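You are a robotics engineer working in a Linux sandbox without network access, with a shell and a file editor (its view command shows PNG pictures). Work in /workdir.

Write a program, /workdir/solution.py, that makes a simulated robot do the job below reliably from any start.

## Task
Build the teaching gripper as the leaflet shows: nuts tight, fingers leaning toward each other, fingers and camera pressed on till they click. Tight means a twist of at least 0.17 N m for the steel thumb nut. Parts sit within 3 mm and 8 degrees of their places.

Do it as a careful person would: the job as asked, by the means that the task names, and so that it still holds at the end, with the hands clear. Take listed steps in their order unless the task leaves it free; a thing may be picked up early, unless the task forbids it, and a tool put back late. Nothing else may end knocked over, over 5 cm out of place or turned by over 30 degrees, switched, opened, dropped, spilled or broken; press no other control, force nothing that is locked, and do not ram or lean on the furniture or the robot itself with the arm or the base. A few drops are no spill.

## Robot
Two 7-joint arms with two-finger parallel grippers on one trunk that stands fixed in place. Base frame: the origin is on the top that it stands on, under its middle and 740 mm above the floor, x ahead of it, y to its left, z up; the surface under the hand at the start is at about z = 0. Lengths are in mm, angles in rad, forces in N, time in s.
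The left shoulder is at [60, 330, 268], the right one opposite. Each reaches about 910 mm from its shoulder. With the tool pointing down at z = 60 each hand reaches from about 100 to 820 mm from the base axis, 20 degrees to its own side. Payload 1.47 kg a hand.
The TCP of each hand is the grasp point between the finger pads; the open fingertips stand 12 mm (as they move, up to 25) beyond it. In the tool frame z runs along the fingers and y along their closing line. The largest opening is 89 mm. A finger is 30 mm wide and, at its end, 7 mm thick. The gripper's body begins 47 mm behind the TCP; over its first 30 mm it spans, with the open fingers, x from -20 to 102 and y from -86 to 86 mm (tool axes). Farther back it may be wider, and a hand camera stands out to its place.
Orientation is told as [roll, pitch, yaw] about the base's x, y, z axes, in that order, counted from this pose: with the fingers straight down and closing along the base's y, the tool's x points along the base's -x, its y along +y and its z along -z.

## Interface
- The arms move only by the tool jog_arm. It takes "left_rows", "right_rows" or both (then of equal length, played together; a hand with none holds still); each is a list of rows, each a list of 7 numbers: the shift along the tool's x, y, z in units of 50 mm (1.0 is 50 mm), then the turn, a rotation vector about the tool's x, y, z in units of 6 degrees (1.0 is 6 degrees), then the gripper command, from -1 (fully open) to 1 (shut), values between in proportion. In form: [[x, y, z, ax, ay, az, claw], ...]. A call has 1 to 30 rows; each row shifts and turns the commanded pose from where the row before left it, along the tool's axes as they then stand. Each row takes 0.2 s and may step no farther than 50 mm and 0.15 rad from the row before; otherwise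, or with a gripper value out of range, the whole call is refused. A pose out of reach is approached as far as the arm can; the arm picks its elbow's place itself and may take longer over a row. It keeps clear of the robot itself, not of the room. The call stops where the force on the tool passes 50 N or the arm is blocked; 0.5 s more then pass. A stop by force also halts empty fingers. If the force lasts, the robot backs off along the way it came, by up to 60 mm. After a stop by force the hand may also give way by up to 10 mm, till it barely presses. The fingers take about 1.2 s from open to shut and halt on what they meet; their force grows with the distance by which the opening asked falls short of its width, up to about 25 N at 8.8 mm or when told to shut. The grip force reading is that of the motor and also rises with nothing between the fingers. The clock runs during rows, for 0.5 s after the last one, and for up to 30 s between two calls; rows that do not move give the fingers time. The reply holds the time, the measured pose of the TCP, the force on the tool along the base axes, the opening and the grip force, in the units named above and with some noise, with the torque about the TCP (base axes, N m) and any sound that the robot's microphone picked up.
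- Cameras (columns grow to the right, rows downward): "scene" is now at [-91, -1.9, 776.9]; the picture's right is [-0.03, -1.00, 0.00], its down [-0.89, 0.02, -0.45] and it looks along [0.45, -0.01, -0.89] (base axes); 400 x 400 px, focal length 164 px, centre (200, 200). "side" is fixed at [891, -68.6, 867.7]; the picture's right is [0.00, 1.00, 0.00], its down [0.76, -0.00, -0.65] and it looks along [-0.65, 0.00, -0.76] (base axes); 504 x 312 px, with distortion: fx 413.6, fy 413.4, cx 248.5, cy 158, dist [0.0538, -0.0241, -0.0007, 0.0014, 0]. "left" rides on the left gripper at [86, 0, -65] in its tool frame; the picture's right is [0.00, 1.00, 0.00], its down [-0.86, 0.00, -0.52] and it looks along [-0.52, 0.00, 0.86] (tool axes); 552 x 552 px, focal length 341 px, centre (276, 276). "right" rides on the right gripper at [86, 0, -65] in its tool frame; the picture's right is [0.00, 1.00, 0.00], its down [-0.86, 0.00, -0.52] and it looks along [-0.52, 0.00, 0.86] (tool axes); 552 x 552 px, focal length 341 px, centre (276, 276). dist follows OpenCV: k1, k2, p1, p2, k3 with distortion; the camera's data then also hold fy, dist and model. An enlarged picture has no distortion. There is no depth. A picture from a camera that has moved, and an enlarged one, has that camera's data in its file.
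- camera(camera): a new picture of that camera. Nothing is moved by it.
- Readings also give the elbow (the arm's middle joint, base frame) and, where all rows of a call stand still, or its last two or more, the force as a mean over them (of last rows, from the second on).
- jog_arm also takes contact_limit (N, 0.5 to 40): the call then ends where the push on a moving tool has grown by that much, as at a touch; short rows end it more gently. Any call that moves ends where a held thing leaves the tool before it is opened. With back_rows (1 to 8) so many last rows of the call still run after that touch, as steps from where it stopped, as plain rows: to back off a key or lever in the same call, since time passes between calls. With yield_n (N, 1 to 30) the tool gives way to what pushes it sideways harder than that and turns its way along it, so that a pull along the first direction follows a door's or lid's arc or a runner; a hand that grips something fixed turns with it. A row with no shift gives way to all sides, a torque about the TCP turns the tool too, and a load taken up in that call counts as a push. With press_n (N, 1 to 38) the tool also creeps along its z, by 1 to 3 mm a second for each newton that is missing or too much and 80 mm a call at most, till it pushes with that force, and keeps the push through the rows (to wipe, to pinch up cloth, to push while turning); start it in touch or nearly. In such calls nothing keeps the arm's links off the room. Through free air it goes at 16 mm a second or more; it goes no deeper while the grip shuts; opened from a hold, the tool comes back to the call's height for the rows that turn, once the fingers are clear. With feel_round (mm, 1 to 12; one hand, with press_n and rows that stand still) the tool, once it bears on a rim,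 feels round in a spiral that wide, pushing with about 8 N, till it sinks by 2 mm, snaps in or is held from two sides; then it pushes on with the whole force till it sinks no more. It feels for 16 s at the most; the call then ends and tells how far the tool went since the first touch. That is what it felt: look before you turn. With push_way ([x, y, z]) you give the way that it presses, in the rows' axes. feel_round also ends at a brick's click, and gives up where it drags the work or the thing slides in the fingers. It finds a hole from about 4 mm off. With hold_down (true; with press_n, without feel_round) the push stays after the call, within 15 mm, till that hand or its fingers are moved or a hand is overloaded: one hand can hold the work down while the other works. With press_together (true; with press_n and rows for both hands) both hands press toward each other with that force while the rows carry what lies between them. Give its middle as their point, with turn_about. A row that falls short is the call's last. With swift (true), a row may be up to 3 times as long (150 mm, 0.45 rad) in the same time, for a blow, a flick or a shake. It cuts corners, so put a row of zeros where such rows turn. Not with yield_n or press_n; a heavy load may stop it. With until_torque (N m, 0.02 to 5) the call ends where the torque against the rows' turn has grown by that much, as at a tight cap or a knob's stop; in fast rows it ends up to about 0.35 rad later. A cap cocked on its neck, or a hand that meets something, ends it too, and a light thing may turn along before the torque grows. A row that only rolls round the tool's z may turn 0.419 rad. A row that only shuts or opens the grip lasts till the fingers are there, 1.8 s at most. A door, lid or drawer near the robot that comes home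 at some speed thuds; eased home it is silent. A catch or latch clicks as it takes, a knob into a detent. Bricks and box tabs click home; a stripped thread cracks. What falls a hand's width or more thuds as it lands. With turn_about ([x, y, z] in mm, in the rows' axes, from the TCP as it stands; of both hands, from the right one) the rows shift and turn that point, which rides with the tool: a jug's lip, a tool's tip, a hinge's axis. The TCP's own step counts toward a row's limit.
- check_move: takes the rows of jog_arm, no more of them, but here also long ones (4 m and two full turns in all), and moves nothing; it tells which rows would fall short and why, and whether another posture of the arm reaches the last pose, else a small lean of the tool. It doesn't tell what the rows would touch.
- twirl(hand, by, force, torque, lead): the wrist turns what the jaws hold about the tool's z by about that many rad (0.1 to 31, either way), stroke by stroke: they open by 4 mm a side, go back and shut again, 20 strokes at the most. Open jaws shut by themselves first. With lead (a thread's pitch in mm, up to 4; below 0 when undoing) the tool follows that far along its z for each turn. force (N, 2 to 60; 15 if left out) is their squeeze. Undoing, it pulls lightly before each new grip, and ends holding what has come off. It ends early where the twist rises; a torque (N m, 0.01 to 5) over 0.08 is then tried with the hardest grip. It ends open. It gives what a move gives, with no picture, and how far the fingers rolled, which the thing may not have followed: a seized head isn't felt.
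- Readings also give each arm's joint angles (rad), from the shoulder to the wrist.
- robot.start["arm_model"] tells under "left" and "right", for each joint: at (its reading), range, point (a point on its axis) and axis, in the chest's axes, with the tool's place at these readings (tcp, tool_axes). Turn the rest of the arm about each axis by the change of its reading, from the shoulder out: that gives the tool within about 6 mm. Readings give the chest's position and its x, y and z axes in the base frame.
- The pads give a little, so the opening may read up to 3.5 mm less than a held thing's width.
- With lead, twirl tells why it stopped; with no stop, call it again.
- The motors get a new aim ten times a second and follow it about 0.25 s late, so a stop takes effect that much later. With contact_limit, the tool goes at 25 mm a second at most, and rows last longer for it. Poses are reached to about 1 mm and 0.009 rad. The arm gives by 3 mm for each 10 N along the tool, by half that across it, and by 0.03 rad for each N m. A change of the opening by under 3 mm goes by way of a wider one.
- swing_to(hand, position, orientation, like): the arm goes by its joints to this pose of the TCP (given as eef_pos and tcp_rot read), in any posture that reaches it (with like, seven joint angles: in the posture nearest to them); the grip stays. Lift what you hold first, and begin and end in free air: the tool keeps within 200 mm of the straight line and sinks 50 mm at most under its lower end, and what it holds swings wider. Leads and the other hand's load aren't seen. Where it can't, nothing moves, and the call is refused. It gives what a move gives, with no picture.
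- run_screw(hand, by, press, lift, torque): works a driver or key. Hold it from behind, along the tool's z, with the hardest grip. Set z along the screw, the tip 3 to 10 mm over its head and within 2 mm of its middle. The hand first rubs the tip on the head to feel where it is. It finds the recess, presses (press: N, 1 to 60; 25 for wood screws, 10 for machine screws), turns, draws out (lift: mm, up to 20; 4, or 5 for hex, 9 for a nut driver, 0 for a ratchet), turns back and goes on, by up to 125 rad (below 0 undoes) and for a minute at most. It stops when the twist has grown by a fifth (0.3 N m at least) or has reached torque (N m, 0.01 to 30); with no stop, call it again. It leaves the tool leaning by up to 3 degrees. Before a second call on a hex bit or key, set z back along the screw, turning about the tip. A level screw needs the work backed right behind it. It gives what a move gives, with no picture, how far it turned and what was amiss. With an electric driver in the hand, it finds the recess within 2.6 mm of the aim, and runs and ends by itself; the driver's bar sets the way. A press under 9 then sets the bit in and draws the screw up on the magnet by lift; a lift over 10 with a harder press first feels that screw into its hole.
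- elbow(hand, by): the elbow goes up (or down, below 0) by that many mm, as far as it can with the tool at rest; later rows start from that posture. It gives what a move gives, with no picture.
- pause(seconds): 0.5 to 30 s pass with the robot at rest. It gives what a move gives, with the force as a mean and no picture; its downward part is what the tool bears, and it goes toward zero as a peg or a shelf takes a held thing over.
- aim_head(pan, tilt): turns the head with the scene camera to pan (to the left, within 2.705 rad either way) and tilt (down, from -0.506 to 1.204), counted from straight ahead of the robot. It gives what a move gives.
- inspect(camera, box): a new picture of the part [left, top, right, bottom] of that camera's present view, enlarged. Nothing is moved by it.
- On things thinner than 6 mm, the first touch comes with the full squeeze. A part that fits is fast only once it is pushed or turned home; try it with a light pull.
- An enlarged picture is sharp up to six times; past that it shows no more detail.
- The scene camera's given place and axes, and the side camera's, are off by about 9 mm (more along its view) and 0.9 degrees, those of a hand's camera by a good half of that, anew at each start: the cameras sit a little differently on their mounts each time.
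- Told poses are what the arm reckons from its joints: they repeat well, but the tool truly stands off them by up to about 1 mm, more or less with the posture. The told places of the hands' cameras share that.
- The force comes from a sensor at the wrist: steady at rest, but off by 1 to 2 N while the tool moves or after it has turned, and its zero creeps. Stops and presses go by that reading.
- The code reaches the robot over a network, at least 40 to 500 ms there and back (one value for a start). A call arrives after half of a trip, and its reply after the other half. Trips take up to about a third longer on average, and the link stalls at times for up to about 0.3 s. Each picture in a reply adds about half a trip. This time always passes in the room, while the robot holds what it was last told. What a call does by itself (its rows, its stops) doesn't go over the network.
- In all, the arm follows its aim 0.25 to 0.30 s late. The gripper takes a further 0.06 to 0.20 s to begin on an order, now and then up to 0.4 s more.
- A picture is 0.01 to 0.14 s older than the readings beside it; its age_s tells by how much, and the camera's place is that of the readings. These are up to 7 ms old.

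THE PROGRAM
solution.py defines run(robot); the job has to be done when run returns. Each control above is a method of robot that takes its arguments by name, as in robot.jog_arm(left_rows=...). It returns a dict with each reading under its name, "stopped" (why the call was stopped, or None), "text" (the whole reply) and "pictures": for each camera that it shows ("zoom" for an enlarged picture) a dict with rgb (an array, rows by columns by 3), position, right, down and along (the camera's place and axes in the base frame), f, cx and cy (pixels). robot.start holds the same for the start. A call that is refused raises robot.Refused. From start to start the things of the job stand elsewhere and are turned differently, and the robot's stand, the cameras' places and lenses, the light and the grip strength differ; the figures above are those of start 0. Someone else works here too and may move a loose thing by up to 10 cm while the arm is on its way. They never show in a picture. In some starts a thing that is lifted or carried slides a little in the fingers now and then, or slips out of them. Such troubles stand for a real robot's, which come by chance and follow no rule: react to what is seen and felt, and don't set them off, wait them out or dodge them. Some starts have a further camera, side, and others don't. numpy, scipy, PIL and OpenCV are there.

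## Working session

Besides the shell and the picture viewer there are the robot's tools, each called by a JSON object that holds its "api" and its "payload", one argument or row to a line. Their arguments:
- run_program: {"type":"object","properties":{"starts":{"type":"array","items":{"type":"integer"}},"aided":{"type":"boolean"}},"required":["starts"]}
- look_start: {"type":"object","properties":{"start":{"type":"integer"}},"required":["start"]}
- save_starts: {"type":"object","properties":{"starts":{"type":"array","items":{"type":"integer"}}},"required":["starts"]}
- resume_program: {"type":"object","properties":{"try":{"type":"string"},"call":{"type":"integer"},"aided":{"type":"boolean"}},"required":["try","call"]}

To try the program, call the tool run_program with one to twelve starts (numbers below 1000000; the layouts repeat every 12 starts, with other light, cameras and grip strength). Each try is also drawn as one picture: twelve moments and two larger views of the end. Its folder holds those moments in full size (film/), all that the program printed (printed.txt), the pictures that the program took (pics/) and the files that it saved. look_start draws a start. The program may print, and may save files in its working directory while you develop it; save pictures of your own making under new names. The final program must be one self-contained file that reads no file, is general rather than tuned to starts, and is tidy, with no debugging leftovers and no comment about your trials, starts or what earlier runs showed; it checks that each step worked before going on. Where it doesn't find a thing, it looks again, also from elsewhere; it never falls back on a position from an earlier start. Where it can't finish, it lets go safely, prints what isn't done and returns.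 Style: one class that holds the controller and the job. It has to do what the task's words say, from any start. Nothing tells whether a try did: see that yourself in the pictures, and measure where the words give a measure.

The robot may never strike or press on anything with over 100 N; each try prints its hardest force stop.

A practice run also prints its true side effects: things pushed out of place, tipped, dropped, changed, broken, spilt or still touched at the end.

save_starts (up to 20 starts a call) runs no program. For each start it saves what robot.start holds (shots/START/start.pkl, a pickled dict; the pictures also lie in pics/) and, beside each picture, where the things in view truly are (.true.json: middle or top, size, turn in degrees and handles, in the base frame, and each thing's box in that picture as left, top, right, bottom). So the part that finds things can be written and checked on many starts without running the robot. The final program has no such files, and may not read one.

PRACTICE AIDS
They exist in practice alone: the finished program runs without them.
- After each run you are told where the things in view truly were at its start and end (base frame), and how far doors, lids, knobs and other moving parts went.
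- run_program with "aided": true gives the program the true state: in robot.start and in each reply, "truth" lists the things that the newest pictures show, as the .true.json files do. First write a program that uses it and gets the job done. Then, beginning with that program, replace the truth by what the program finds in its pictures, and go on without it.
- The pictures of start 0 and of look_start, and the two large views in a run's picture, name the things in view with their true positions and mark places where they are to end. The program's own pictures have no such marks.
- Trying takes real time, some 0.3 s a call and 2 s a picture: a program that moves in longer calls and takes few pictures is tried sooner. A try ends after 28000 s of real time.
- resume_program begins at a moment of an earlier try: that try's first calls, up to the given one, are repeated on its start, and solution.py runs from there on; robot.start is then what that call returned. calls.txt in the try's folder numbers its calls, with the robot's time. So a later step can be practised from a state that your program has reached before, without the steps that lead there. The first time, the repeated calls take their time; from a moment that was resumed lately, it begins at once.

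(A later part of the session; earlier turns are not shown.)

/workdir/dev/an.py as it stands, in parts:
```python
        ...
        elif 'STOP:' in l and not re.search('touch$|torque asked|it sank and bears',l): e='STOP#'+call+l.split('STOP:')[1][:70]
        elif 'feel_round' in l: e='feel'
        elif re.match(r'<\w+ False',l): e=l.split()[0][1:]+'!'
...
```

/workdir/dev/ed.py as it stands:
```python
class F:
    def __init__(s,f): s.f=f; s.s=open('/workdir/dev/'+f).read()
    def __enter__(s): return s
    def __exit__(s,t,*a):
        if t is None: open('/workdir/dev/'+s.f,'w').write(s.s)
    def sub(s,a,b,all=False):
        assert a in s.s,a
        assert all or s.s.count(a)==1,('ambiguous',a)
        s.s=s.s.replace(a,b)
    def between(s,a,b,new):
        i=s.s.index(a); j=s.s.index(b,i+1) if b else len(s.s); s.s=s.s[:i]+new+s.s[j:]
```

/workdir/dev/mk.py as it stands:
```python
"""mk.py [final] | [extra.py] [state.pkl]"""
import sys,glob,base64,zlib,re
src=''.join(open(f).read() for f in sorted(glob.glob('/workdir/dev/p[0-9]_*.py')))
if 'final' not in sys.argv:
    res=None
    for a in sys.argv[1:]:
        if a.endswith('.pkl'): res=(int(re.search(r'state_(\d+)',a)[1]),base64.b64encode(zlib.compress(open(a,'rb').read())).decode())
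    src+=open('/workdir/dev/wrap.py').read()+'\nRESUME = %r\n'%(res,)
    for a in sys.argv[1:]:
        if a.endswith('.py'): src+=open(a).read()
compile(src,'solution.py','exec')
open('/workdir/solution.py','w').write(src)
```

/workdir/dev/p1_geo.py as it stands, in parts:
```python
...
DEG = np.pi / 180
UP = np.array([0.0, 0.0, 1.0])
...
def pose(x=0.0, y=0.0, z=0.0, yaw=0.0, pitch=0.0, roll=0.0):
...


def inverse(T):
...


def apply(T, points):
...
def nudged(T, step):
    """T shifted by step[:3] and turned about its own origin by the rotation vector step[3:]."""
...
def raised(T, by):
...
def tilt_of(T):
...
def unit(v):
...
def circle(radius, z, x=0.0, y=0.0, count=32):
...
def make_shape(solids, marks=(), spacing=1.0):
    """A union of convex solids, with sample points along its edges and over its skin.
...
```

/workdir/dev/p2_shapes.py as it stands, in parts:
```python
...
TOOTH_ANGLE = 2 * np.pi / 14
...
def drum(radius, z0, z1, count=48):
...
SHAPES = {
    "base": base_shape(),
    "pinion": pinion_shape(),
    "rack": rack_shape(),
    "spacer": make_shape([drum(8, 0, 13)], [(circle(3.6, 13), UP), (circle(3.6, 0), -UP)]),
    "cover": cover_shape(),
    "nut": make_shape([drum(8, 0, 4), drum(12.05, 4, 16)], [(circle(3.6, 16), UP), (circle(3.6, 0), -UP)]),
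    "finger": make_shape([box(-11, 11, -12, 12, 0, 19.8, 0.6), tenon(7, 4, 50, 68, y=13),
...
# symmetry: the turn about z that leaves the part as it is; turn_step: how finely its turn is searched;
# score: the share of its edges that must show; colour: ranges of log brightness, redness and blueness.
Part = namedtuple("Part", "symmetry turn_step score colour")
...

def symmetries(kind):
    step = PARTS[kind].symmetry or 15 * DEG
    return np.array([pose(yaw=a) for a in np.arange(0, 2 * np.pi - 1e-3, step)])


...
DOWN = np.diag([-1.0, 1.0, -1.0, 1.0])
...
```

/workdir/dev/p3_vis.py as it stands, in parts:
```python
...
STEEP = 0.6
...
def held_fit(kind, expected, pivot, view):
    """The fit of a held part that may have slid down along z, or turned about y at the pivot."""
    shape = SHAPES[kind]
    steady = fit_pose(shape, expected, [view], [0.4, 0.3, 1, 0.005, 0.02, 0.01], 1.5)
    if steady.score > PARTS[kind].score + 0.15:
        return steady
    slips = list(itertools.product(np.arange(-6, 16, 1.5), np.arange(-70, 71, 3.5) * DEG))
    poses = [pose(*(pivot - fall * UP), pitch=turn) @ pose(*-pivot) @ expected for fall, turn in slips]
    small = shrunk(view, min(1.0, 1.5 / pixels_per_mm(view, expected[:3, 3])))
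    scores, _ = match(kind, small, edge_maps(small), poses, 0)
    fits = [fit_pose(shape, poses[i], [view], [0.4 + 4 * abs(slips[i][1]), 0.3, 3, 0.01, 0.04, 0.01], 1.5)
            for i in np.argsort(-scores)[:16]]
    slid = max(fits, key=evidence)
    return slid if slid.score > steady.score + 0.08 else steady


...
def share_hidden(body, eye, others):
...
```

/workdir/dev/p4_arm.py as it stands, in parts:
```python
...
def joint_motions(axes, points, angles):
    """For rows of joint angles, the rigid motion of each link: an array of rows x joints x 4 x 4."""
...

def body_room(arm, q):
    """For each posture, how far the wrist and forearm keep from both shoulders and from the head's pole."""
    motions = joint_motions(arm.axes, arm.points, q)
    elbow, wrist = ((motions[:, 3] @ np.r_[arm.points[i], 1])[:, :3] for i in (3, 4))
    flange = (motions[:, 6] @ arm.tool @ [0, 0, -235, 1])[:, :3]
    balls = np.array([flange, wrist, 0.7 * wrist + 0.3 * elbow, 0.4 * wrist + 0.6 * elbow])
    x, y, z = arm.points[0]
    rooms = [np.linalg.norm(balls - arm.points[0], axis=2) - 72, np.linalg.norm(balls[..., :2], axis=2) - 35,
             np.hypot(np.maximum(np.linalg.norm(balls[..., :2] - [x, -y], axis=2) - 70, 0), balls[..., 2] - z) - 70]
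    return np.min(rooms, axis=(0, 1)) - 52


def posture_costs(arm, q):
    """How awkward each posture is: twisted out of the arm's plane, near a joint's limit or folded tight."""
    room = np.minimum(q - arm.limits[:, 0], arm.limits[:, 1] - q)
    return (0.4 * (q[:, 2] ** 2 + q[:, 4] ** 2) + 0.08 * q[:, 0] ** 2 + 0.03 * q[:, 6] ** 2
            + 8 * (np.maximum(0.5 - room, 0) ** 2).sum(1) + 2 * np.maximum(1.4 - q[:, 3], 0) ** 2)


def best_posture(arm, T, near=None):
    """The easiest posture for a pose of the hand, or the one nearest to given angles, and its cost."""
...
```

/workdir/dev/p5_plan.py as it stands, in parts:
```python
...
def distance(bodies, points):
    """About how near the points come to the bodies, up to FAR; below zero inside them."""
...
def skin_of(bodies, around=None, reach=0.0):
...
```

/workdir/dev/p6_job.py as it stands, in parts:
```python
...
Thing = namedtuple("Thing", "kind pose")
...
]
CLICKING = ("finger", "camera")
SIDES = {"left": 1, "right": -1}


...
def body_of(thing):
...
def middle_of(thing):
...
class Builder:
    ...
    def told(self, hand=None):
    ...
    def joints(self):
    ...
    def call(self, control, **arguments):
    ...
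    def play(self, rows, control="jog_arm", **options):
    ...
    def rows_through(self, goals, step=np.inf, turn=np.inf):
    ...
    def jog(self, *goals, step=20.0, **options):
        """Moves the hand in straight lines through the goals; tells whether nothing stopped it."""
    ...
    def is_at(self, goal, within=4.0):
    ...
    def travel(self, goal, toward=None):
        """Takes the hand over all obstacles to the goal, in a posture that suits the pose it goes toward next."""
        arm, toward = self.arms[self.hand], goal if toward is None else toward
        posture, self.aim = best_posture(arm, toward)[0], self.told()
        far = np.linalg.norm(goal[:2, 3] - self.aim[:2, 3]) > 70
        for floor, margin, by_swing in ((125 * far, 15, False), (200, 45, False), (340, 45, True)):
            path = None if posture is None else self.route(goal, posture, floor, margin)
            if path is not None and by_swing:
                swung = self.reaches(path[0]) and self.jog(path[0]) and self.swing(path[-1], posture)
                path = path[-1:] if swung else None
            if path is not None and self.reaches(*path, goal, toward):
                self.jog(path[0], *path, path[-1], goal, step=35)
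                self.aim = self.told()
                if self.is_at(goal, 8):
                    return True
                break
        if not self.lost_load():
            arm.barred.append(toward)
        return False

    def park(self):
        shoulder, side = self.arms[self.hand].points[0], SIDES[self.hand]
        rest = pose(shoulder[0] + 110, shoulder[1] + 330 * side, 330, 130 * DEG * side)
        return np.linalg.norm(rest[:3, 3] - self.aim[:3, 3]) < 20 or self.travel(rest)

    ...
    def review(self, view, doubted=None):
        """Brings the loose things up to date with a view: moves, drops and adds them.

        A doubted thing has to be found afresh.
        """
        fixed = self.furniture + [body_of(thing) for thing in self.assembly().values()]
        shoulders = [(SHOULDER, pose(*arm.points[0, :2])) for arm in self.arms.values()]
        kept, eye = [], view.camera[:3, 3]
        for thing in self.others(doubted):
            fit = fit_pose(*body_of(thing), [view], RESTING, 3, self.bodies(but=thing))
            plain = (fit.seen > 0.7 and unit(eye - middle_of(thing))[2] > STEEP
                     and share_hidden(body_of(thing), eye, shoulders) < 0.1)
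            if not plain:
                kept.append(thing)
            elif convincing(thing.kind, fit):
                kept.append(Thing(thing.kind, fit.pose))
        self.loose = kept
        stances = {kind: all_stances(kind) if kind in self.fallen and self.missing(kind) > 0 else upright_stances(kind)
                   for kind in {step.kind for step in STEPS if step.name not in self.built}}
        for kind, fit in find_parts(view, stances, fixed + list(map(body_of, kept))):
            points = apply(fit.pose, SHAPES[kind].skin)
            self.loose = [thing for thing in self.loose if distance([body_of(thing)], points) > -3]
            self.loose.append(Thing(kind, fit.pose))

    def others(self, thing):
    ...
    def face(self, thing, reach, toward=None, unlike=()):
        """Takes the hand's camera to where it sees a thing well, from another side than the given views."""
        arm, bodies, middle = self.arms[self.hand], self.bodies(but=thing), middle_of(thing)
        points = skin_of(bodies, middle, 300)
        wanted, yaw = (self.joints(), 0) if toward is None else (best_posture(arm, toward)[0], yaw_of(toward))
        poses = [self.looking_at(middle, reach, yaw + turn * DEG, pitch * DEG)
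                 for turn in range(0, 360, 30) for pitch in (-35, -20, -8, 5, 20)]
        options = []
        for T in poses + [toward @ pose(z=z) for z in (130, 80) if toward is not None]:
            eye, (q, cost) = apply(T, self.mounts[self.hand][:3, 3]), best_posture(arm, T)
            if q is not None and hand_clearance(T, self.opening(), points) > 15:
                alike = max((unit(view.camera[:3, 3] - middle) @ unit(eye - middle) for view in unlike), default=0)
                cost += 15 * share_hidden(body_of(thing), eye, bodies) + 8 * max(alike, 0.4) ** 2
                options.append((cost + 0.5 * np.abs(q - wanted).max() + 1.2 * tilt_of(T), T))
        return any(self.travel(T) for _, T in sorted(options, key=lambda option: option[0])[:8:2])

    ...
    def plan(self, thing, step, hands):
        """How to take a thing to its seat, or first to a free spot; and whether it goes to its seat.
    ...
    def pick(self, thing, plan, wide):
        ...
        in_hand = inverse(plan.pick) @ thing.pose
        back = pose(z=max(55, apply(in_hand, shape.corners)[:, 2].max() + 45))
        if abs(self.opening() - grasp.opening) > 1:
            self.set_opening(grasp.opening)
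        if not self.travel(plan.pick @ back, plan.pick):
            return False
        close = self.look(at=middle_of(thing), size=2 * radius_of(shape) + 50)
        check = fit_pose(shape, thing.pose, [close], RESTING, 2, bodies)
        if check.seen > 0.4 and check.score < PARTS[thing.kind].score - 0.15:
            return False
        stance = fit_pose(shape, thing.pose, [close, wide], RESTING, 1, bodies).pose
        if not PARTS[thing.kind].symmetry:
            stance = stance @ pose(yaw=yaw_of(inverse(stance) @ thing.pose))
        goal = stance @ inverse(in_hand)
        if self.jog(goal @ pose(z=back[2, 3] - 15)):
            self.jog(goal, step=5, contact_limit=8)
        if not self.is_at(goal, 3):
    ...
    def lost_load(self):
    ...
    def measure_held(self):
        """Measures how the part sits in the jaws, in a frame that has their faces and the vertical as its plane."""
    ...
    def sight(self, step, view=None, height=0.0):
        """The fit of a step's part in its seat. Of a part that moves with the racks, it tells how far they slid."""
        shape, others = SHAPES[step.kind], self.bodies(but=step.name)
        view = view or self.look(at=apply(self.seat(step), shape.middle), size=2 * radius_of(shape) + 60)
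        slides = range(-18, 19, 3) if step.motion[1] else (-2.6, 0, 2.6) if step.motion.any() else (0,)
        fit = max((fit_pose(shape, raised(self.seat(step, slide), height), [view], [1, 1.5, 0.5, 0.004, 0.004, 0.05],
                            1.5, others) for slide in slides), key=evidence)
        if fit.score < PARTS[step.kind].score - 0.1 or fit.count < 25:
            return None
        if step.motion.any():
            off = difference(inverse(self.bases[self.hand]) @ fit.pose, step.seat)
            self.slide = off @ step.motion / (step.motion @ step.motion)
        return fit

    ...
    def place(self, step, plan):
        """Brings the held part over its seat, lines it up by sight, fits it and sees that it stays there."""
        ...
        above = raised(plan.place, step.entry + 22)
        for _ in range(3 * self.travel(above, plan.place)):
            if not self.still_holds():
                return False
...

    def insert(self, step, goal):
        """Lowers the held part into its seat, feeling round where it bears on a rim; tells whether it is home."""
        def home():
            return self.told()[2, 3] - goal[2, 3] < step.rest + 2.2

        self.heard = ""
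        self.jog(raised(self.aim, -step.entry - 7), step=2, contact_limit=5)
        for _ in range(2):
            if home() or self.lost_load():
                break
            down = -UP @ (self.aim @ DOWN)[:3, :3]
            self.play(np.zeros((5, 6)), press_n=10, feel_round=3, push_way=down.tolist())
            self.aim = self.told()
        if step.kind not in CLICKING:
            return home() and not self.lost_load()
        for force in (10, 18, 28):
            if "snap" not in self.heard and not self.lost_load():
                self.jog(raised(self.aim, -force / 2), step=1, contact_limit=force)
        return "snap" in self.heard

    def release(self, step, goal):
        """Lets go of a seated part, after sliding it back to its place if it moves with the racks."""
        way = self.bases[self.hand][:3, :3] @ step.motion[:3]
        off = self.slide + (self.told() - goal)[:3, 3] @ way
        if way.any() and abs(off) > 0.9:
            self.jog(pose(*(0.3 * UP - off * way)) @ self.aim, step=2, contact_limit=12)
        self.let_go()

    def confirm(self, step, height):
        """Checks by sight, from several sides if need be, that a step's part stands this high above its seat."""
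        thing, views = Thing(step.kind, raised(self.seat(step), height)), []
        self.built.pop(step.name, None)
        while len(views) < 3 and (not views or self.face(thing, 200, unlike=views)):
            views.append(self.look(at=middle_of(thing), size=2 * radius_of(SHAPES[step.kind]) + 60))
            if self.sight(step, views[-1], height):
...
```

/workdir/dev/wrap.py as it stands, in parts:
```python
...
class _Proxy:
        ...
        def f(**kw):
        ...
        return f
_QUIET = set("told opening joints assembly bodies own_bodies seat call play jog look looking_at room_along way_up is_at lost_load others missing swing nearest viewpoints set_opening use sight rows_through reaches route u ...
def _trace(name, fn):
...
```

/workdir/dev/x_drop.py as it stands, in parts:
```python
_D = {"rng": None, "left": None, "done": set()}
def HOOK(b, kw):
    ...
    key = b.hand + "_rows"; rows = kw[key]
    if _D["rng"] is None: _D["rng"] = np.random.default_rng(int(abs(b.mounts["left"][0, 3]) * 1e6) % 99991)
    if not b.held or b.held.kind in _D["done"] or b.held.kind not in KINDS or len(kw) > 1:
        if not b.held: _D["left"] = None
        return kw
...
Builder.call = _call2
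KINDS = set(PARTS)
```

```bash
cd /workdir/dev; mkdir -p old2; cp p*.py old2/; python - <<'E'
from ed import F
with F('p2_shapes.py') as f:
    f.sub('''make_shape([drum(8, 0, 4), drum(12.05, 4, 16)], [(circle(3.6, 16), UP), (circle(3.6, 0), -UP)])''','''make_shape([drum(9, 0, 4.9), drum(12.3, 4.9, 16)], [(circle(3.5, 16), UP), (circle(3.5, 0), -UP)])''')
    f.between('# score: the share','\n\ndef symmetries','''# score, close_score: the share of its edges that must show in any view and in a close one;
# colour: ranges of log brightness, redness and blueness.
Part = namedtuple("Part", "symmetry turn_step score close_score colour")
PARTS = {
    "pinion": Part(TOOTH_ANGLE, 7 * DEG, 0.45, 0.52, [(-0.9, 0.5), (-0.2, 0.2), (-0.7, 0.1)]),
    "rack": Part(2 * np.pi, 4 * DEG, 0.5, 0.56, [(-0.7, 0.5), (-0.3, 0.0), (0.08, 0.5)]),
    "spacer": Part(0.0, 1.0, 0.62, 0.68, [(-1.2, 0.1), (-0.45, 0.0), (0.32, 0.9)]),
    "cover": Part(np.pi, 2 * DEG, 0.66, 0.72, [(-0.8, 0.2), (0.12, 0.6), (-1.2, 0.1)]),
    "nut": Part(0.0, 1.0, 0.6, 0.5, [(-0.8, 0.7), (-0.35, 0.05), (0.0, 0.55)]),
    "finger": Part(2 * np.pi, 10 * DEG, 0.6, 0.62, [(-0.9, 0.1), (-0.3, 0.02), (0.12, 0.55)]),
    "tip": Part(np.pi, 12 * DEG, 0.68, 0.72, [(-2.6, -0.35), (-0.25, 0.1), (-0.05, 0.45)]),
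    "camera": Part(np.pi, 9 * DEG, 0.65, 0.66, [(-2.6, -0.3), (-0.25, 0.1), (-0.05, 0.45)]),
}
''')
with F('p3_vis.py') as f:
    f.sub('steady.score > PARTS[kind].score + 0.15','steady.score > PARTS[kind].close_score + 0.15')
with F('p4_arm.py') as f:
    f.between('def body_room','\n\ndef posture_costs','''def body_room(arm, q):
    """For each posture, how far the wrist and forearm keep from their shoulder, the head's pole and the other arm."""
    motions = joint_motions(arm.axes, arm.points, q)
    elbow, wrist = ((motions[:, 3] @ np.r_[arm.points[i], 1])[:, :3] for i in (3, 4))
    palm, flange = ((motions[:, 6] @ arm.tool @ [0, 0, z, 1])[:, :3] for z in (-120, -235))
    balls = np.array([palm, flange, wrist, 0.7 * wrist + 0.3 * elbow, 0.4 * wrist + 0.6 * elbow])
    other = balls - arm.points[0] * [1, -1, 1]
    other[..., 2] = np.minimum(other[..., 2], 0)
    rooms = [np.linalg.norm(balls[1:] - arm.points[0], axis=2) - 124, np.linalg.norm(balls[1:, :, :2], axis=2) - 87,
             np.linalg.norm(other, axis=2) - 195]
    return np.vstack(rooms).min(0)
''')
with F('p6_job.py') as f:
    f.sub('CLICKING = ("finger", "camera")\n','CLICKING = ("finger", "camera")\nLONG = ("rack", "cover")    # a firm push on their ends would turn these in the jaws\n')
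    f.sub('shoulder[1] + 330 * side','shoulder[1] + 380 * side')
    f.sub('''                if self.is_at(goal, 8):
                    return True
''','''                if self.is_at(goal, 8):
                    self.raise_elbow()
                    return True
''')
    f.sub('''    def park(self):''','''    def raise_elbow(self):
        """Brings back an elbow that has drifted down to one side."""
        arm = self.arms[self.hand]
        posture = best_posture(arm, self.aim)[0]
        if posture is not None:
            now, wanted = joint_motions(arm.axes, arm.points, [self.joints(), posture])[:, 3] @ np.r_[arm.points[3], 1]
            if wanted[2] - now[2] > 15:
                self.call("elbow", hand=self.hand, by=float(wanted[2] - now[2]))
                self.aim = self.told()

    def park(self):''')
    f.sub('''            points = apply(fit.pose, SHAPES[kind].skin)
            self.loose = [thing for thing in self.loose if distance([body_of(thing)], points) > -3]
            self.loose.append(Thing(kind, fit.pose))
''','''            self.note(Thing(kind, fit.pose))

    def note(self, thing):
        """Adds a loose thing, in place of any that it overlaps."""
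        points = np.vstack([apply(thing.pose, SHAPES[thing.kind].skin + shift) for shift in (0, [2, 2, 2])])
        self.loose = [other for other in self.loose if distance([body_of(other)], points) > -4
                      and np.linalg.norm(middle_of(other) - middle_of(thing)) > 7] + [thing]
''')
    f.sub('''        points = np.vstack([apply(thing.pose, SHAPES[thing.kind].skin + shift) for shift in (0, [2, 2, 2])])
        self.loose = [other for other in self.loose if distance([body_of(other)], points) > -4
''','''        points = skin_of([body_of(thing)])
        self.loose = [other for other in self.loose if distance([body_of(other)], points) > -3
''')
    f.sub('''        if fit:
            self.loose.append(Thing(kind, fit.pose))''','''        if fit:
            self.note(Thing(kind, fit.pose))''')
    f.sub('''        for T in poses + [toward @ pose(z=z) for z in (130, 80) if toward is not None]:
''','''        if toward is not None and thing.kind not in LONG:
            poses += [toward @ pose(z=z) for z in (130, 90)]
        for T in poses:
''')
    f.sub('''        options = []
        if toward is not None and thing.kind not in LONG:
            poses += [toward @ pose(z=z) for z in (130, 90)]
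''','''        if toward is not None and thing.kind not in LONG:
            poses += [toward @ pose(z=z) for z in (130, 90)]
        options = []
''')
    f.sub('''                cost += 15 * share_hidden(body_of(thing), eye, bodies) + 8 * max(alike, 0.4) ** 2
''','''                cost += 15 * share_hidden(body_of(thing), eye, bodies) + 8 * max(alike, 0.4) ** 2
                cost += 20 * max(STEEP + 0.15 - unit(eye - middle)[2], 0)
''')
    f.sub('check.score < PARTS[thing.kind].score - 0.15','check.score < PARTS[thing.kind].close_score - 0.06')
    f.sub('fit.score < PARTS[step.kind].score - 0.1 or','fit.score < PARTS[step.kind].close_score or')
    f.sub('for _ in range(3 * self.travel(above, plan.place)):','for _ in range(4 * self.travel(above, plan.place)):')
    f.between('    def insert(self','    def release(','''    def insert(self, step, goal):
        """Lowers the held part into its seat, feeling round where it bears on a rim; tells whether it is home."""
        def home():
            return self.told()[2, 3] - goal[2, 3] < step.rest + 2.2

        self.heard, seat, long = "", goal @ self.held.pose, step.kind in LONG
        self.jog(raised(self.aim, -step.entry - 7), step=1 if long else 2, contact_limit=3 if long else 5)
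        for _ in range(2):
            if not home() and not self.lost_load():
                self.feel_round(gently=long)
        if step.kind in CLICKING:
            for force in (10, 18, 28):
                if "snap" not in self.heard and not self.lost_load():
                    self.jog(raised(self.aim, -force / 2), step=1, contact_limit=force)
            return "snap" in self.heard
        if self.lost_load() or not home():
            return False
        if long:
            self.measure_held()
        return not long or tilt_of(inverse(seat) @ self.told() @ self.held.pose) < 3 * DEG

    def feel_round(self, gently):
        """Moves the held part about under a downward push, so that it slips in beside a rim."""
        down = (-UP @ (self.aim @ DOWN)[:3, :3]).tolist()
        if gently:
            t = np.linspace(0, 1, 31)[1:, None]
            sways = np.sin(2 * np.pi * t * [3, 2, 0, 0, 0, 1.5]) * [1, 0.6, 0, 0, 0, 0.6 * DEG]
            path = [nudged(self.aim, sway) for sway in sways * np.minimum(2.6 * t + 0.6, 10 * (1 - t))]
            self.play(self.rows_through(path), press_n=3, push_way=down)
        else:
            self.play(np.zeros((5, 6)), press_n=10, feel_round=3, push_way=down)
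        self.aim = self.told()

''')
E
sed -i "s/elif 'feel_round' in l: e='feel'/elif 'press_n' in l: e='feel'\n        elif ' elbow by' in l: e=None/" an.py
sed -i 's/free_spot height force/free_spot raise_elbow feel_round height force/' wrap.py
time python t_plan.py 0 1 2 3 4 5 > a.txt & python t_plan.py 6 7 8 9 10 11 > b.txt; wait; cat a.txt b.txt
```

```text
layout 0 17
  spacer 2  [ 120. -188.] True left cost 5.2 grasp 1.2 16 26 [  30.    0.  -15. -117.] [ -0. -15.  90.] 5.3s
  spacer 3  [ 207. -229.] True left cost 4.9 grasp 1.2 16 26 [  30.    0.  -15. -174.] [  0. -15. -90.] 6.4s
  nut 1     [ 187. -294.] True right cost 4.2 grasp 0.9 24.4 34.4 [  32.    0.  -30. -137.] [  -0.  -30. -150.] 5.8s
  tip 2     [263.  14.] True left cost 4.2 grasp 0.6 17 27 [ 34.   0. -22.  27.] [ -0. -22. 180.] 5.8s
layout 1 17
  spacer 2  [ 219. -187.] True left cost 4.7 grasp 1.0 16 26 [ 28.   0.   0. 103.] [  0.   0. -91.] 7.3s
  spacer 3  [ 174. -150.] True left cost 4.2 grasp 1.0 16 26 [ 28.   0.   0. 103.] [-0. -0. 89.] 5.8s
layout 2 17
  spacer 4  [ 235. -181.] True left cost 3.8 grasp 0.8 16 26 [ 28.   0.   0. 106.] [ -0.   0. 120.] 5.3s
  nut 1     [ 213. -317.] True right cost 4.2 grasp 0.7 24.4 34.4 [  30.    0.  -30. -166.] [ -0. -30. 135.] 5.3s
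  finger 2  [313. 117.] True left cost 4.2 grasp 1.9 20 30 [ 54.   0.   0. -86.] [-0. -0. 90.] 5.4s
  camera    [411.  84.] True left cost 4.5 grasp 0.8 42 52 [29.  0. 30. 61.] [ 0. 30.  0.] 6.1s
layout 3 17
  pinion    [354. 125.] True left cost 4.1 grasp 0.5 39.2 49.2 [ 26.   0.   0. -93.] [ -0.   0. 154.] 5.8s
  nut 1     [ 181. -293.] True right cost 4.4 grasp 0.7 24.4 34.4 [  30.    0.  -30. -168.] [ -0. -30. 135.] 5.2s
  nut 2     [ 237. -267.] True left cost 3.6 grasp 0.5 24.4 34.4 [ 31.   0. -15. 178.] [ -0. -15. 150.] 5.1s
layout 4 17
  spacer 1  [ 161. -172.] True left cost 4.4 grasp 1.1 16 26 [  30.    0.  -15. -168.] [ -0. -15. 135.] 5.9s
  spacer 2  [ 85. -94.] True left cost 4.1 grasp 1.0 16 26 [28.  0.  0. 58.] [  0.   0. -90.] 6.9s
  spacer 3  [ 269. -262.] True left cost 4.2 grasp 1.0 16 26 [28.  0.  0. 98.] [-0. -0. 90.] 6.2s
  spacer 4  [390. -38.] True right cost 8.3 grasp 1.9 16 21 [ 29.   0. -22. 134.] [  0. -22. -45.] 46.4s
  nut 3     [ 199. -287.] True right cost 3.8 grasp 0.7 24.4 34.4 [  30.    0.  -30. -164.] [   0.  -30. -135.] 5.3s
layout 5 17
  spacer 2  [ 258. -231.] True left cost 4.4 grasp 1.0 16 26 [ 28.   0.   0. 104.] [  0.  -0. -90.] 6.9s
layout 6 17
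  spacer 2  [ 224. -178.] True left cost 4.1 grasp 1.0 16 26 [ 28.   0.   0. 110.] [  0.   0. -90.] 5.8s
  spacer 4  [ 286. -114.] True left cost 3.4 grasp 1.0 16 26 [28.  0.  0. 58.] [ -0.   0. 135.] 6.8s
layout 7 17
  spacer 3  [ 283. -149.] True left cost 3.5 grasp 1.0 16 26 [ 28.   0.   0. 111.] [-0. -0. 90.] 6.5s
  nut 4     [ 149. -348.] True right cost 5.7 grasp 0.9 24.4 34.4 [ 32.   0. -30. 165.] [   0.  -30. -150.] 3.5s
  camera    [384. 107.] True left cost 5.2 grasp 1.7 24 34 [  30.    0.    0. -174.] [-0. -0. 90.] 8.5s
layout 8 17
  pinion    [295.  75.] True left cost 4.2 grasp 1.3 39.2 49.2 [  29.    0.  -15. -101.] [  0. -15. 154.] 6.8s
  spacer 1  [ 164. -202.] True left cost 5.0 grasp 1.1 16 26 [ 30.   0. -15. -99.] [  0. -15. 135.] 5.7s
  spacer 3  [ 109. -126.] True right cost 4.3 grasp 1.2 16 26 [  30.    0.  -15. -102.] [ -0. -15. -90.] 6.2s
  spacer 4  [ 159. -266.] True right cost 5.7 grasp 1.3 16 26 [  31.    0.  -30. -152.] [ -0. -30. -90.] 5.0s
  camera    [346.   8.] True left cost 7.5 grasp 2.3 24 34 [ 35.   0.   0. 153.] [ 0.  0. 90.] 16.4s
layout 9 17
  spacer 2  [ 185. -147.] True left cost 4.1 grasp 1.0 16 26 [ 28.   0.   0. 103.] [  0.   0. -90.] 6.0s
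  spacer 3  [163. -43.] True left cost 3.4 grasp 1.0 16 26 [28.  0.  0. 94.] [-0. -0. 90.] 6.1s
  nut 3     [ 204. -296.] True right cost 3.8 grasp 0.7 24.4 34.4 [  30.    0.  -30. -170.] [   0.  -30. -135.] 5.5s
  nut 4     [ 191. -343.] True right cost 4.1 grasp 0.9 24.4 34.4 [ 32.   0. -30. 178.] [   0.  -30. -135.] 6.3s
layout 10 17
  spacer 1  [ 219. -189.] True left cost 3.9 grasp 0.5 16 26 [ 28.   0.   0. 102.] [ -0.   0. 150.] 5.6s
  spacer 2  [ 255. -227.] True left cost 4.3 grasp 1.0 16 26 [28.  0.  0. 98.] [  0.  -0. -90.] 8.3s
  spacer 3  [392. -80.] True left cost 5.0 grasp 1.2 16 26 [ 30.   0.  15. -20.] [-0. 15. 90.] 21.3s
  spacer 4  [ 352. -116.] True right cost 5.6 grasp 1.2 16 26 [28.  0.  0. 94.] [   0.    0. -105.] 21.4s
layout 11 17
  spacer 2  [196. -47.] True left cost 3.6 grasp 1.0 16 26 [ 28.   0.   0. 107.] [  0.  -0. -90.] 5.5s
  tip 2     [310. 120.] True left cost 4.4 grasp 1.2 23 33 [ 30.   0. -15. -72.] [ -0. -15.  90.] 6.1s
real	5m21.637s
user	5m18.891s
sys	0m0.096s
```

```bash
cd /workdir/dev; python - <<'E'
from ed import F
with F('x_drop.py') as f:
    f.sub('''% 99991)
''','''% 99991)
    if KINDS is None: globals()["KINDS"] = set(_D["rng"].choice(list(PARTS), 3, replace=False))
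''')
    f.sub('KINDS = set(PARTS)','KINDS = None')
E
python mk.py x_drop.py
```

```text
(no output)
```

{"api": "run_program", "payload": {
  "starts": [17,19,24,26,28,32],
  "aided": true
}}

```text
start 17: the program ran to its end; ended at 1388 s after 548 calls; force stops 0; side effects: none; picture: runs/014_start17/film.png
truly, at the start (base frame, mm): brass pinion middle [238.0, 195.0, 6.0], turned -123.0 degrees; toothed rack middle [143.0, 227.0, 20.0], turned -113.0 degrees; toothed rack middle [256.0, 290.0, 20.0], turned -123.0 degrees; spacer middle [237.0, -149.0, 7.0], turned -117.0 degrees; spacer middle [322.0, -229.0, 7.0], turned -81.0 degrees; spacer middle [276.0, -165.0, 7.0], turned -73.0 degrees; spacer middle [258.0, -231.0, 7.0], turned -61.0 degrees; slotted cover middle [407.0, -276.0, 19.0], turned -98.0 degrees; rubber tip middle [164.0, 24.0, 12.0], turned -66.0 degrees; rubber tip middle [215.0, 6.0, 12.0], turned -113.0 degrees; steel thumb nut middle [157.0, -240.0, 8.0], turned -84.0 degrees; steel thumb nut middle [194.0, -374.0, 8.0], turned -108.0 degrees; steel thumb nut middle [265.0, -278.0, 8.0], turned -72.0 degrees; steel thumb nut middle [294.0, -381.0, 8.0], turned -64.0 degrees; gripper finger middle [351.0, 258.0, 34.0], turned -62.0 degrees; gripper finger middle [494.0, 220.0, 34.0], turned -114.0 degrees
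truly, at the end (base frame, mm): brass pinion middle [330.0, 0.0, 51.0], turned 142.0 degrees; toothed rack middle [316.0, -13.0, 65.0], turned -90.0 degrees; toothed rack middle [343.0, 15.0, 65.0], turned 89.0 degrees; spacer middle [357.0, 93.0, 52.0], turned -127.0 degrees; spacer middle [303.0, -93.0, 52.0], turned -8.0 degrees; spacer middle [303.0, 93.0, 52.0], turned -81.0 degrees; spacer middle [357.0, -94.0, 52.0], turned -86.0 degrees; slotted cover middle [362.0, -62.0, 64.0], turned -92.0 degrees; rubber tip middle [164.0, 24.0, 12.0], turned -66.0 degrees; rubber tip middle [215.0, 6.0, 12.0], turned -113.0 degrees; steel thumb nut middle [157.0, -240.0, 8.0], turned -84.0 degrees; steel thumb nut middle [194.0, -374.0, 8.0], turned -108.0 degrees; steel thumb nut middle [265.0, -278.0, 8.0], turned -72.0 degrees; steel thumb nut middle [294.0, -381.0, 8.0], turned -64.0 degrees; gripper finger middle [351.0, 258.0, 34.0], turned -62.0 degrees; gripper finger middle [494.0, 220.0, 34.0], turned -114.0 degrees
undone: ['cover', 'nut 1', 'nut 2', 'nut 3', 'nut 4', 'finger 1', 'finger 2', 'tip 1', 'tip 2', 'camera']
built 7 t 1387.8 calls 548 cpu 466

start 19: the program ran to its end; ended at 2329 s after 742 calls; force stops 0; side effects: none; picture: runs/014_start19/film.png
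truly, at the start (base frame, mm): brass pinion middle [241.0, 160.0, 6.0], turned -89.0 degrees; toothed rack middle [157.0, 198.0, 20.0], turned -82.0 degrees; toothed rack middle [340.0, 264.0, 20.0], turned -103.0 degrees; spacer middle [130.0, -119.0, 7.0], turned -86.0 degrees; spacer middle [334.0, -241.0, 7.0], turned -101.0 degrees; spacer middle [283.0, -149.0, 7.0], turned -84.0 degrees; spacer middle [195.0, -148.0, 7.0], turned -98.0 degrees; slotted cover middle [413.0, -252.0, 19.0], turned -93.0 degrees; rubber tip middle [225.0, -56.0, 12.0], turned -93.0 degrees; rubber tip middle [261.0, 11.0, 12.0], turned -94.0 degrees; steel thumb nut middle [141.0, -192.0, 8.0], turned -82.0 degrees; steel thumb nut middle [149.0, -348.0, 8.0], turned -75.0 degrees; steel thumb nut middle [270.0, -282.0, 8.0], turned -105.0 degrees; steel thumb nut middle [193.0, -280.0, 8.0], turned -54.0 degrees; gripper finger middle [465.0, 61.0, 34.0], turned -111.0 degrees; gripper finger middle [450.0, 198.0, 34.0], turned -79.0 degrees
truly, at the end (base frame, mm): brass pinion middle [330.0, 0.0, 51.0], turned 168.0 degrees; toothed rack middle [317.0, -14.0, 65.0], turned -90.0 degrees; toothed rack middle [343.0, 14.0, 65.0], turned 90.0 degrees; spacer middle [357.0, -94.0, 51.0], turned -87.0 degrees; spacer middle [303.0, 93.0, 51.0], turned 38.0 degrees; spacer middle [303.0, -92.0, 51.0], turned -1.0 degrees; spacer middle [357.0, 94.0, 51.0], turned -112.0 degrees; slotted cover middle [331.0, 0.0, 60.0], turned -90.0 degrees; rubber tip middle [225.0, -56.0, 12.0], turned -93.0 degrees; rubber tip middle [261.0, 11.0, 12.0], turned -94.0 degrees; steel thumb nut middle [357.0, 93.0, 71.0], turned -180.0 degrees; steel thumb nut middle [149.0, -348.0, 8.0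], turned -75.0 degrees; steel thumb nut middle [303.0, -93.0, 71.0], turned -144.0 degrees; steel thumb nut middle [357.0, -93.0, 71.0], turned -137.0 degrees; gripper finger middle [465.0, 61.0, 34.0], turned -111.0 degrees; gripper finger middle [450.0, 198.0, 34.0], turned -79.0 degrees
solution.py:1767: UserWarning: Gimbal lock detected. Setting third angle to zero since it is not possible to uniquely determine all angles.
  if isinstance(v, (tuple, list)): return "(" + ", ".join(map(_fmt, v)) + ")" if len(v) < 8 else "list%d" % len(v)
solution.py:1806: UserWarning: Gimbal lock detected. Setting third angle to zero since it is not possible to uniquely determine all angles.
  _log(">" + name, *map(_fmt, a), *["%s=%s" % (x, _fmt(y)) for x, y in k.items()])
undone: ['nut 4', 'finger 1', 'finger 2', 'tip 1', 'tip 2', 'camera']
built 11 t 2328.5 calls 742 cpu 473

start 24: the program ran to its end; ended at 1753 s after 662 calls; force stops 1, the hardest at 50 N; side effects: none; picture: runs/014_start24/film.png
truly, at the start (base frame, mm): brass pinion middle [236.0, 118.0, 6.0], turned -108.0 degrees; toothed rack middle [250.0, 276.0, 20.0], turned -101.0 degrees; toothed rack middle [338.0, 283.0, 20.0], turned -75.0 degrees; spacer middle [219.0, -90.0, 7.0], turned -117.0 degrees; spacer middle [120.0, -188.0, 7.0], turned -117.0 degrees; spacer middle [397.0, -124.0, 7.0], turned -89.0 degrees; spacer middle [207.0, -229.0, 7.0], turned -99.0 degrees; slotted cover middle [469.0, -313.0, 19.0], turned -93.0 degrees; rubber tip middle [263.0, 14.0, 12.0], turned -63.0 degrees; rubber tip middle [210.0, 5.0, 12.0], turned -77.0 degrees; steel thumb nut middle [187.0, -294.0, 8.0], turned -122.0 degrees; steel thumb nut middle [194.0, -372.0, 8.0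], turned -90.0 degrees; steel thumb nut middle [318.0, -266.0, 8.0], turned -79.0 degrees; steel thumb nut middle [275.0, -332.0, 8.0], turned -117.0 degrees; gripper finger middle [370.0, 154.0, 34.0], turned -64.0 degrees; gripper finger middle [415.0, 276.0, 34.0], turned -88.0 degrees
truly, at the end (base frame, mm): brass pinion middle [330.0, -1.0, 51.0], turned -64.0 degrees; toothed rack middle [350.0, -56.0, 71.0], turned 179.0 degrees; toothed rack middle [378.0, 384.0, 20.0], turned -117.0 degrees; spacer middle [219.0, -90.0, 7.0], turned -117.0 degrees; spacer middle [120.0, -188.0, 7.0], turned -117.0 degrees; spacer middle [397.0, -124.0, 7.0], turned -89.0 degrees; spacer middle [207.0, -229.0, 7.0], turned -99.0 degrees; slotted cover middle [469.0, -313.0, 19.0], turned -93.0 degrees; rubber tip middle [263.0, 14.0, 12.0], turned -63.0 degrees; rubber tip middle [210.0, 5.0, 12.0], turned -77.0 degrees; steel thumb nut middle [187.0, -294.0, 8.0], turned -122.0 degrees; steel thumb nut middle [194.0, -372.0, 8.0], turned -90.0 degrees; steel thumb nut middle [318.0, -266.0, 8.0], turned -79.0 degrees; steel thumb nut middle [275.0, -332.0, 8.0], turned -117.0 degrees; gripper finger middle [370.0, 154.0, 34.0], turned -64.0 degrees; gripper finger middle [415.0, 276.0, 34.0], turned -88.0 degrees
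solution.py:1767: UserWarning: Gimbal lock detected. Setting third angle to zero since it is not possible to uniquely determine all angles.
  if isinstance(v, (tuple, list)): return "(" + ", ".join(map(_fmt, v)) + ")" if len(v) < 8 else "list%d" % len(v)
undone: ['rack 1', 'rack 2', 'spacer 1', 'spacer 2', 'spacer 3', 'spacer 4', 'cover', 'nut 1', 'nut 2', 'nut 3', 'nut 4', 'finger 1', 'finger 2', 'tip 1', 'tip 2', 'camera']
built 1 t 1753.4 calls 662 cpu 547

start 26: the program ran to its end; ended at 2472 s after 812 calls; force stops 0; side effects: none; picture: runs/014_start26/film.png
truly, at the start (base frame, mm): brass pinion middle [277.0, 185.0, 6.0], turned -110.0 degrees; toothed rack middle [256.0, 327.0, 20.0], turned -74.0 degrees; toothed rack middle [365.0, 291.0, 20.0], turned -83.0 degrees; spacer middle [118.0, -107.0, 7.0], turned -72.0 degrees; spacer middle [271.0, -131.0, 7.0], turned -114.0 degrees; spacer middle [235.0, -181.0, 7.0], turned -74.0 degrees; spacer middle [215.0, -146.0, 7.0], turned -103.0 degrees; slotted cover middle [508.0, -280.0, 19.0], turned -111.0 degrees; rubber tip middle [230.0, 96.0, 12.0], turned -71.0 degrees; rubber tip middle [203.0, 13.0, 12.0], turned -67.0 degrees; steel thumb nut middle [213.0, -317.0, 8.0], turned -121.0 degrees; steel thumb nut middle [252.0, -395.0, 8.0], turned -68.0 degrees; steel thumb nut middle [361.0, -277.0, 8.0], turned -100.0 degrees; steel thumb nut middle [334.0, -339.0, 8.0], turned -77.0 degrees; gripper finger middle [313.0, 117.0, 34.0], turned -86.0 degrees; gripper finger middle [426.0, 275.0, 34.0], turned -116.0 degrees
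truly, at the end (base frame, mm): brass pinion middle [330.0, 0.0, 51.0], turned 39.0 degrees; toothed rack middle [317.0, -14.0, 65.0], turned -91.0 degrees; toothed rack middle [343.0, 14.0, 65.0], turned 90.0 degrees; spacer middle [357.0, -94.0, 51.0], turned 130.0 degrees; spacer middle [303.0, 93.0, 51.0], turned -43.0 degrees; spacer middle [303.0, -94.0, 51.0], turned 96.0 degrees; spacer middle [357.0, 92.0, 51.0], turned -131.0 degrees; slotted cover middle [330.0, 0.0, 60.0], turned -90.0 degrees; rubber tip middle [330.0, 37.0, 133.0], turned 90.0 degrees; rubber tip middle [330.0, -37.0, 133.0], turned 90.0 degrees; steel thumb nut middle [357.0, -93.0, 71.0], turned -108.0 degrees; steel thumb nut middle [357.0, 93.0, 71.0], turned -43.0 degrees; steel thumb nut middle [303.0, 93.0, 71.0], turned -77.0 degrees; steel thumb nut middle [303.0, -93.0, 71.0], turned -49.0 degrees; gripper finger middle [330.0, 46.0, 105.0], turned 90.0 degrees; gripper finger middle [330.0, -47.0, 105.0], turned -90.0 degrees
solution.py:1767: UserWarning: Gimbal lock detected. Setting third angle to zero since it is not possible to uniquely determine all angles.
  if isinstance(v, (tuple, list)): return "(" + ", ".join(map(_fmt, v)) + ")" if len(v) < 8 else "list%d" % len(v)
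undone: []
built 17 t 2471.9 calls 812 cpu 436

start 28: the program ran to its end; ended at 512 s after 188 calls; force stops 0; side effects: none; picture: runs/014_start28/film.png
truly, at the start (base frame, mm): brass pinion middle [223.0, 102.0, 6.0], turned -57.0 degrees; toothed rack middle [221.0, 266.0, 20.0], turned -87.0 degrees; toothed rack middle [295.0, 281.0, 20.0], turned -78.0 degrees; spacer middle [161.0, -172.0, 7.0], turned -108.0 degrees; spacer middle [85.0, -94.0, 7.0], turned -92.0 degrees; spacer middle [390.0, -38.0, 7.0], turned -91.0 degrees; spacer middle [269.0, -261.0, 7.0], turned -82.0 degrees; slotted cover middle [437.0, -306.0, 19.0], turned -98.0 degrees; rubber tip middle [167.0, -3.0, 12.0], turned -56.0 degrees; rubber tip middle [259.0, -66.0, 12.0], turned -110.0 degrees; steel thumb nut middle [199.0, -287.0, 8.0], turned -74.0 degrees; steel thumb nut middle [141.0, -239.0, 8.0], turned -92.0 degrees; steel thumb nut middle [349.0, -256.0, 8.0], turned -76.0 degrees; steel thumb nut middle [349.0, -316.0, 8.0], turned -85.0 degrees; gripper finger middle [435.0, 66.0, 34.0], turned -77.0 degrees; gripper finger middle [434.0, 201.0, 34.0], turned -119.0 degrees
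truly, at the end (base frame, mm): brass pinion middle [330.0, 0.0, 51.0], turned -39.0 degrees; toothed rack middle [317.0, -14.0, 65.0], turned -90.0 degrees; toothed rack middle [351.0, 72.0, 58.0], turned -92.0 degrees; spacer middle [161.0, -172.0, 7.0], turned -108.0 degrees; spacer middle [85.0, -94.0, 7.0], turned -92.0 degrees; spacer middle [390.0, -38.0, 7.0], turned -91.0 degrees; spacer middle [269.0, -261.0, 7.0], turned -82.0 degrees; slotted cover middle [437.0, -306.0, 19.0], turned -98.0 degrees; rubber tip middle [167.0, -3.0, 12.0], turned -56.0 degrees; rubber tip middle [259.0, -66.0, 12.0], turned -110.0 degrees; steel thumb nut middle [199.0, -287.0, 8.0], turned -74.0 degrees; steel thumb nut middle [141.0, -239.0, 8.0], turned -92.0 degrees; steel thumb nut middle [349.0, -256.0, 8.0], turned -76.0 degrees; steel thumb nut middle [349.0, -316.0, 8.0], turned -85.0 degrees; gripper finger middle [435.0, 66.0, 34.0], turned -77.0 degrees; gripper finger middle [434.0, 201.0, 34.0], turned -119.0 degrees
undone: ['rack 2', 'spacer 1', 'spacer 2', 'spacer 3', 'spacer 4', 'cover', 'nut 1', 'nut 2', 'nut 3', 'nut 4', 'finger 1', 'finger 2', 'tip 1', 'tip 2', 'camera']
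built 2 t 511.8 calls 188 cpu 200

start 32: the program ran to its end; ended at 1725 s after 613 calls; force stops 0; side effects: none; picture: runs/014_start32/film.png
truly, at the start (base frame, mm): brass pinion middle [295.0, 75.0, 6.0], turned -114.0 degrees; toothed rack middle [100.0, 175.0, 20.0], turned -115.0 degrees; toothed rack middle [279.0, 206.0, 20.0], turned -107.0 degrees; spacer middle [164.0, -202.0, 7.0], turned -69.0 degrees; spacer middle [280.0, -234.0, 7.0], turned -98.0 degrees; spacer middle [109.0, -126.0, 7.0], turned -117.0 degrees; spacer middle [159.0, -266.0, 7.0], turned -62.0 degrees; slotted cover middle [439.0, -342.0, 19.0], turned -108.0 degrees; rubber tip middle [214.0, -95.0, 12.0], turned -68.0 degrees; rubber tip middle [202.0, 73.0, 12.0], turned -78.0 degrees; steel thumb nut middle [328.0, -259.0, 8.0], turned -60.0 degrees; steel thumb nut middle [326.0, -435.0, 8.0], turned -115.0 degrees; steel thumb nut middle [222.0, -339.0, 8.0], turned -74.0 degrees; steel thumb nut middle [265.0, -285.0, 8.0], turned -111.0 degrees; gripper finger middle [383.0, 150.0, 34.0], turned -109.0 degrees; gripper finger middle [342.0, 267.0, 34.0], turned -92.0 degrees
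truly, at the end (base frame, mm): brass pinion middle [280.0, -50.0, 51.0], turned 160.0 degrees; toothed rack middle [293.0, -37.0, 65.0], turned 90.0 degrees; toothed rack middle [266.0, -69.0, 65.0], turned -90.0 degrees; spacer middle [307.0, 44.0, 52.0], turned -90.0 degrees; spacer middle [307.0, -143.0, 52.0], turned -101.0 degrees; spacer middle [252.0, -143.0, 52.0], turned -125.0 degrees; spacer middle [235.0, -95.0, 7.0], turned 26.0 degrees; slotted cover middle [439.0, -342.0, 19.0], turned -108.0 degrees; rubber tip middle [214.0, -95.0, 12.0], turned -68.0 degrees; rubber tip middle [202.0, 73.0, 12.0], turned -78.0 degrees; steel thumb nut middle [328.0, -259.0, 8.0], turned -60.0 degrees; steel thumb nut middle [222.0, -339.0, 8.0], turned -74.0 degrees; steel thumb nut middle [265.0, -285.0, 8.0], turned -111.0 degrees; gripper finger middle [383.0, 150.0, 34.0], turned -109.0 degrees; gripper finger middle [342.0, 267.0, 34.0], turned -92.0 degrees; wrist camera middle [346.0, 9.0, 15.0], turned -28.0 degrees
solution.py:1767: UserWarning: Gimbal lock detected. Setting third angle to zero since it is not possible to uniquely determine all angles.
  if isinstance(v, (tuple, list)): return "(" + ", ".join(map(_fmt, v)) + ")" if len(v) < 8 else "list%d" % len(v)
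undone: ['spacer 4', 'cover', 'nut 1', 'nut 2', 'nut 3', 'nut 4', 'finger 1', 'finger 2', 'tip 1', 'tip 2', 'camera']
built 6 t 1725.0 calls 613 cpu 651
```

```bash
cd /workdir/dev; python an.py '014*' 520
```

```text
== 014_start17 feel: spacer2 spacer4
   pinion@46 INJECT#70; insert!; search#78; FIT11:find_tumbled sc0.65 seen0.99 mv57.4; still_holds!; place!; FIT12:any_way_up sc0.74 seen0.98 mv12.1
   rack1@117 INJECT#127; search#133; still_holds!; pick!; feel
   rack2@170 posture; feel
   spacer1@212 pick!; feel
   cover@343 INJECT#359; travel!; search#366; FIT60:find_tumbled sc0.00 seen0.00 mv0.0; look_about!; FIT61:find_tumbled sc0.70 seen0.99 mv112.3; still_holds!; place!; noplan x26; FIT63:any_way_up sc0.81 seen0.99 mv3.8; FIT66:any_way_up sc0.87 seen0.99 mv3.9; FIT67:any_way_up sc0.85 seen0.99 mv3.8; FIT71:any_way_up sc0.86 seen0.99 mv3.7; FIT72:any_way_up sc0.87 seen0.99 mv3.6; FIT74:any_way_up sc0.87 seen0.99 mv3.5; do_step!
== 014_start19 feel: spacer3
   rack1@71 INJECT#83; travel!; search#90; still_holds!; place!; set_down#119; FIT24:held_fit sc0.46 seen0.90 mv0.1
   rack2@170 posture
   spacer1@206 INJECT#219; travel!; search#226; still_holds!; place!; feel
   spacer2@269 FIT42:any_way_up sc0.78 seen1.00 mv13.3; noplan x2; outofreach#301; posture; feel
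   cover@396 INJECT#408; travel!; search#415; FIT63:find_tumbled sc0.92 seen0.92 mv28.3; still_holds!; place!
   nut4@577 short x35; swing x11; travel! x14; pick! x13; search#712; do_step!
== 014_start24 feel: 
   rack1@70 INJECT#82; travel! x8; search#89; FIT14:find_tumbled sc0.56 seen0.65 mv145.2; still_holds! x2; place! x6; FIT18:sight sc0.00 seen0.00 mv0.0; feel x40; insert! x20; FIT21:sight sc0.00 seen0.00 mv0.0; STOP#133row 5 : the force on the tool passed its limit at 50 N (the readings a; set_down#156; set_down#227; set_down#294; noplan x3; FIT63:any_way_up sc0.23 seen0.77 mv40.2; search#315; FIT64:find_tumbled sc0.00 seen0.00 mv0.0; look_about! x5; FIT65:find_tumbled sc0.46 seen1.00 mv83.6; FIT67:pick sc0.10 seen0.99 mv1.2; 
== 014_start26 feel: rack2
   pinion@46 INJECT#59; travel!; search#66; FIT9:find_tumbled sc0.72 seen1.00 mv49.9; still_holds!; place!; FIT10:any_way_up sc0.78 seen0.99 mv11.2; set_down#93; posture x3; outofreach#107
   rack1@139 short; feel
   spacer1@203 INJECT#216; travel! x3; search#223; still_holds!; place!; short x3; swing; pick!; posture x3; FIT37:any_way_up sc0.83 seen1.00 mv13.5; noplan x2; feel
   spacer4@365 FIT57:pick sc0.04 seen1.00 mv0.1; pick!; FIT58:any_way_up sc0.04 seen1.00 mv5.8
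   cover@427 INJECT#437; search#443; still_holds!; pick!; FIT67:any_way_up sc0.92 seen0.99 mv4.7; noplan x6; FIT68:any_way_up sc0.90 seen0.99 mv4.7; FIT69:any_way_up sc0.90 seen0.99 mv4.8; FIT73:measure_seat sc0.00 seen0.00 mv0.0
   finger1@666 FIT105:held_fit sc0.85 seen0.50 mv3.7
== 014_start28 feel: 
   rack1@70 INJECT#82; travel!; search#89; FIT14:find_tumbled sc0.46 seen0.70 mv136.7; still_holds!; place!; noplan; FIT15:any_way_up sc0.24 seen0.98 mv34.9; posture
   rack2@142 noplan x14; FIT24:any_way_up sc0.25 seen0.40 mv27.7; FIT25:any_way_up sc0.23 seen0.86 mv1.7; FIT26:any_way_up sc0.16 seen0.49 mv29.6; search#177; FIT27:find_tumbled sc0.66 seen0.50 mv169.5; travel! x11; face! x11; do_step!
== 014_start32 feel: 
   pinion@46 search#46
   rack2@111 FIT21:sight sc0.85 seen0.30 mv7.3; feel
   spacer1@147 posture; INJECT#163; travel!; search#170; short x2; swing; FIT28:find_tumbled sc0.61 seen0.55 mv137.4; still_holds!; place!; noplan; FIT29:any_way_up sc0.40 seen0.45 mv7.4; search#198; FIT30:find_tumbled sc0.63 seen1.00 mv154.6; FIT31:any_way_up sc0.15 seen1.00 mv8.6; search#219; feel
   spacer2@263 short x2; swing; FIT38:any_way_up sc0.81 seen1.00 mv12.9; noplan x2; posture; feel
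   spacer3@318 short x4; swing; travel!; FIT45:any_way_up sc0.81 seen1.00 mv12.8; noplan x2; posture
   spacer4@379 noplan x12; FIT52:any_way_up sc0.46 seen0.74 mv3.1; FIT53:any_way_up sc0.34 seen0.60 mv7.5; FIT54:any_way_up sc0.33 seen0.56 mv11.5; search#417; FIT55:find_tumbled sc0.76 seen0.66 mv64.0; FIT56:any_way_up sc0.51 seen0.39 mv5.9; search#436; FIT57:find_tumbled sc0.68 seen0.67 mv63.6; FIT58:any_way_up sc0.61 seen0.11 mv7.8; FIT59:pick sc0.00 seen0.00 mv1.8; FIT60:pick sc0.55 seen0.12 mv4.2; pick!; FIT61:any_way_up sc0.04 seen0.62 mv12.7; FIT62:any_way_up sc0.06 seen0.72 mv5.0; FIT63:any_way_up sc0.00 seen0.00 mv11.3; 
```

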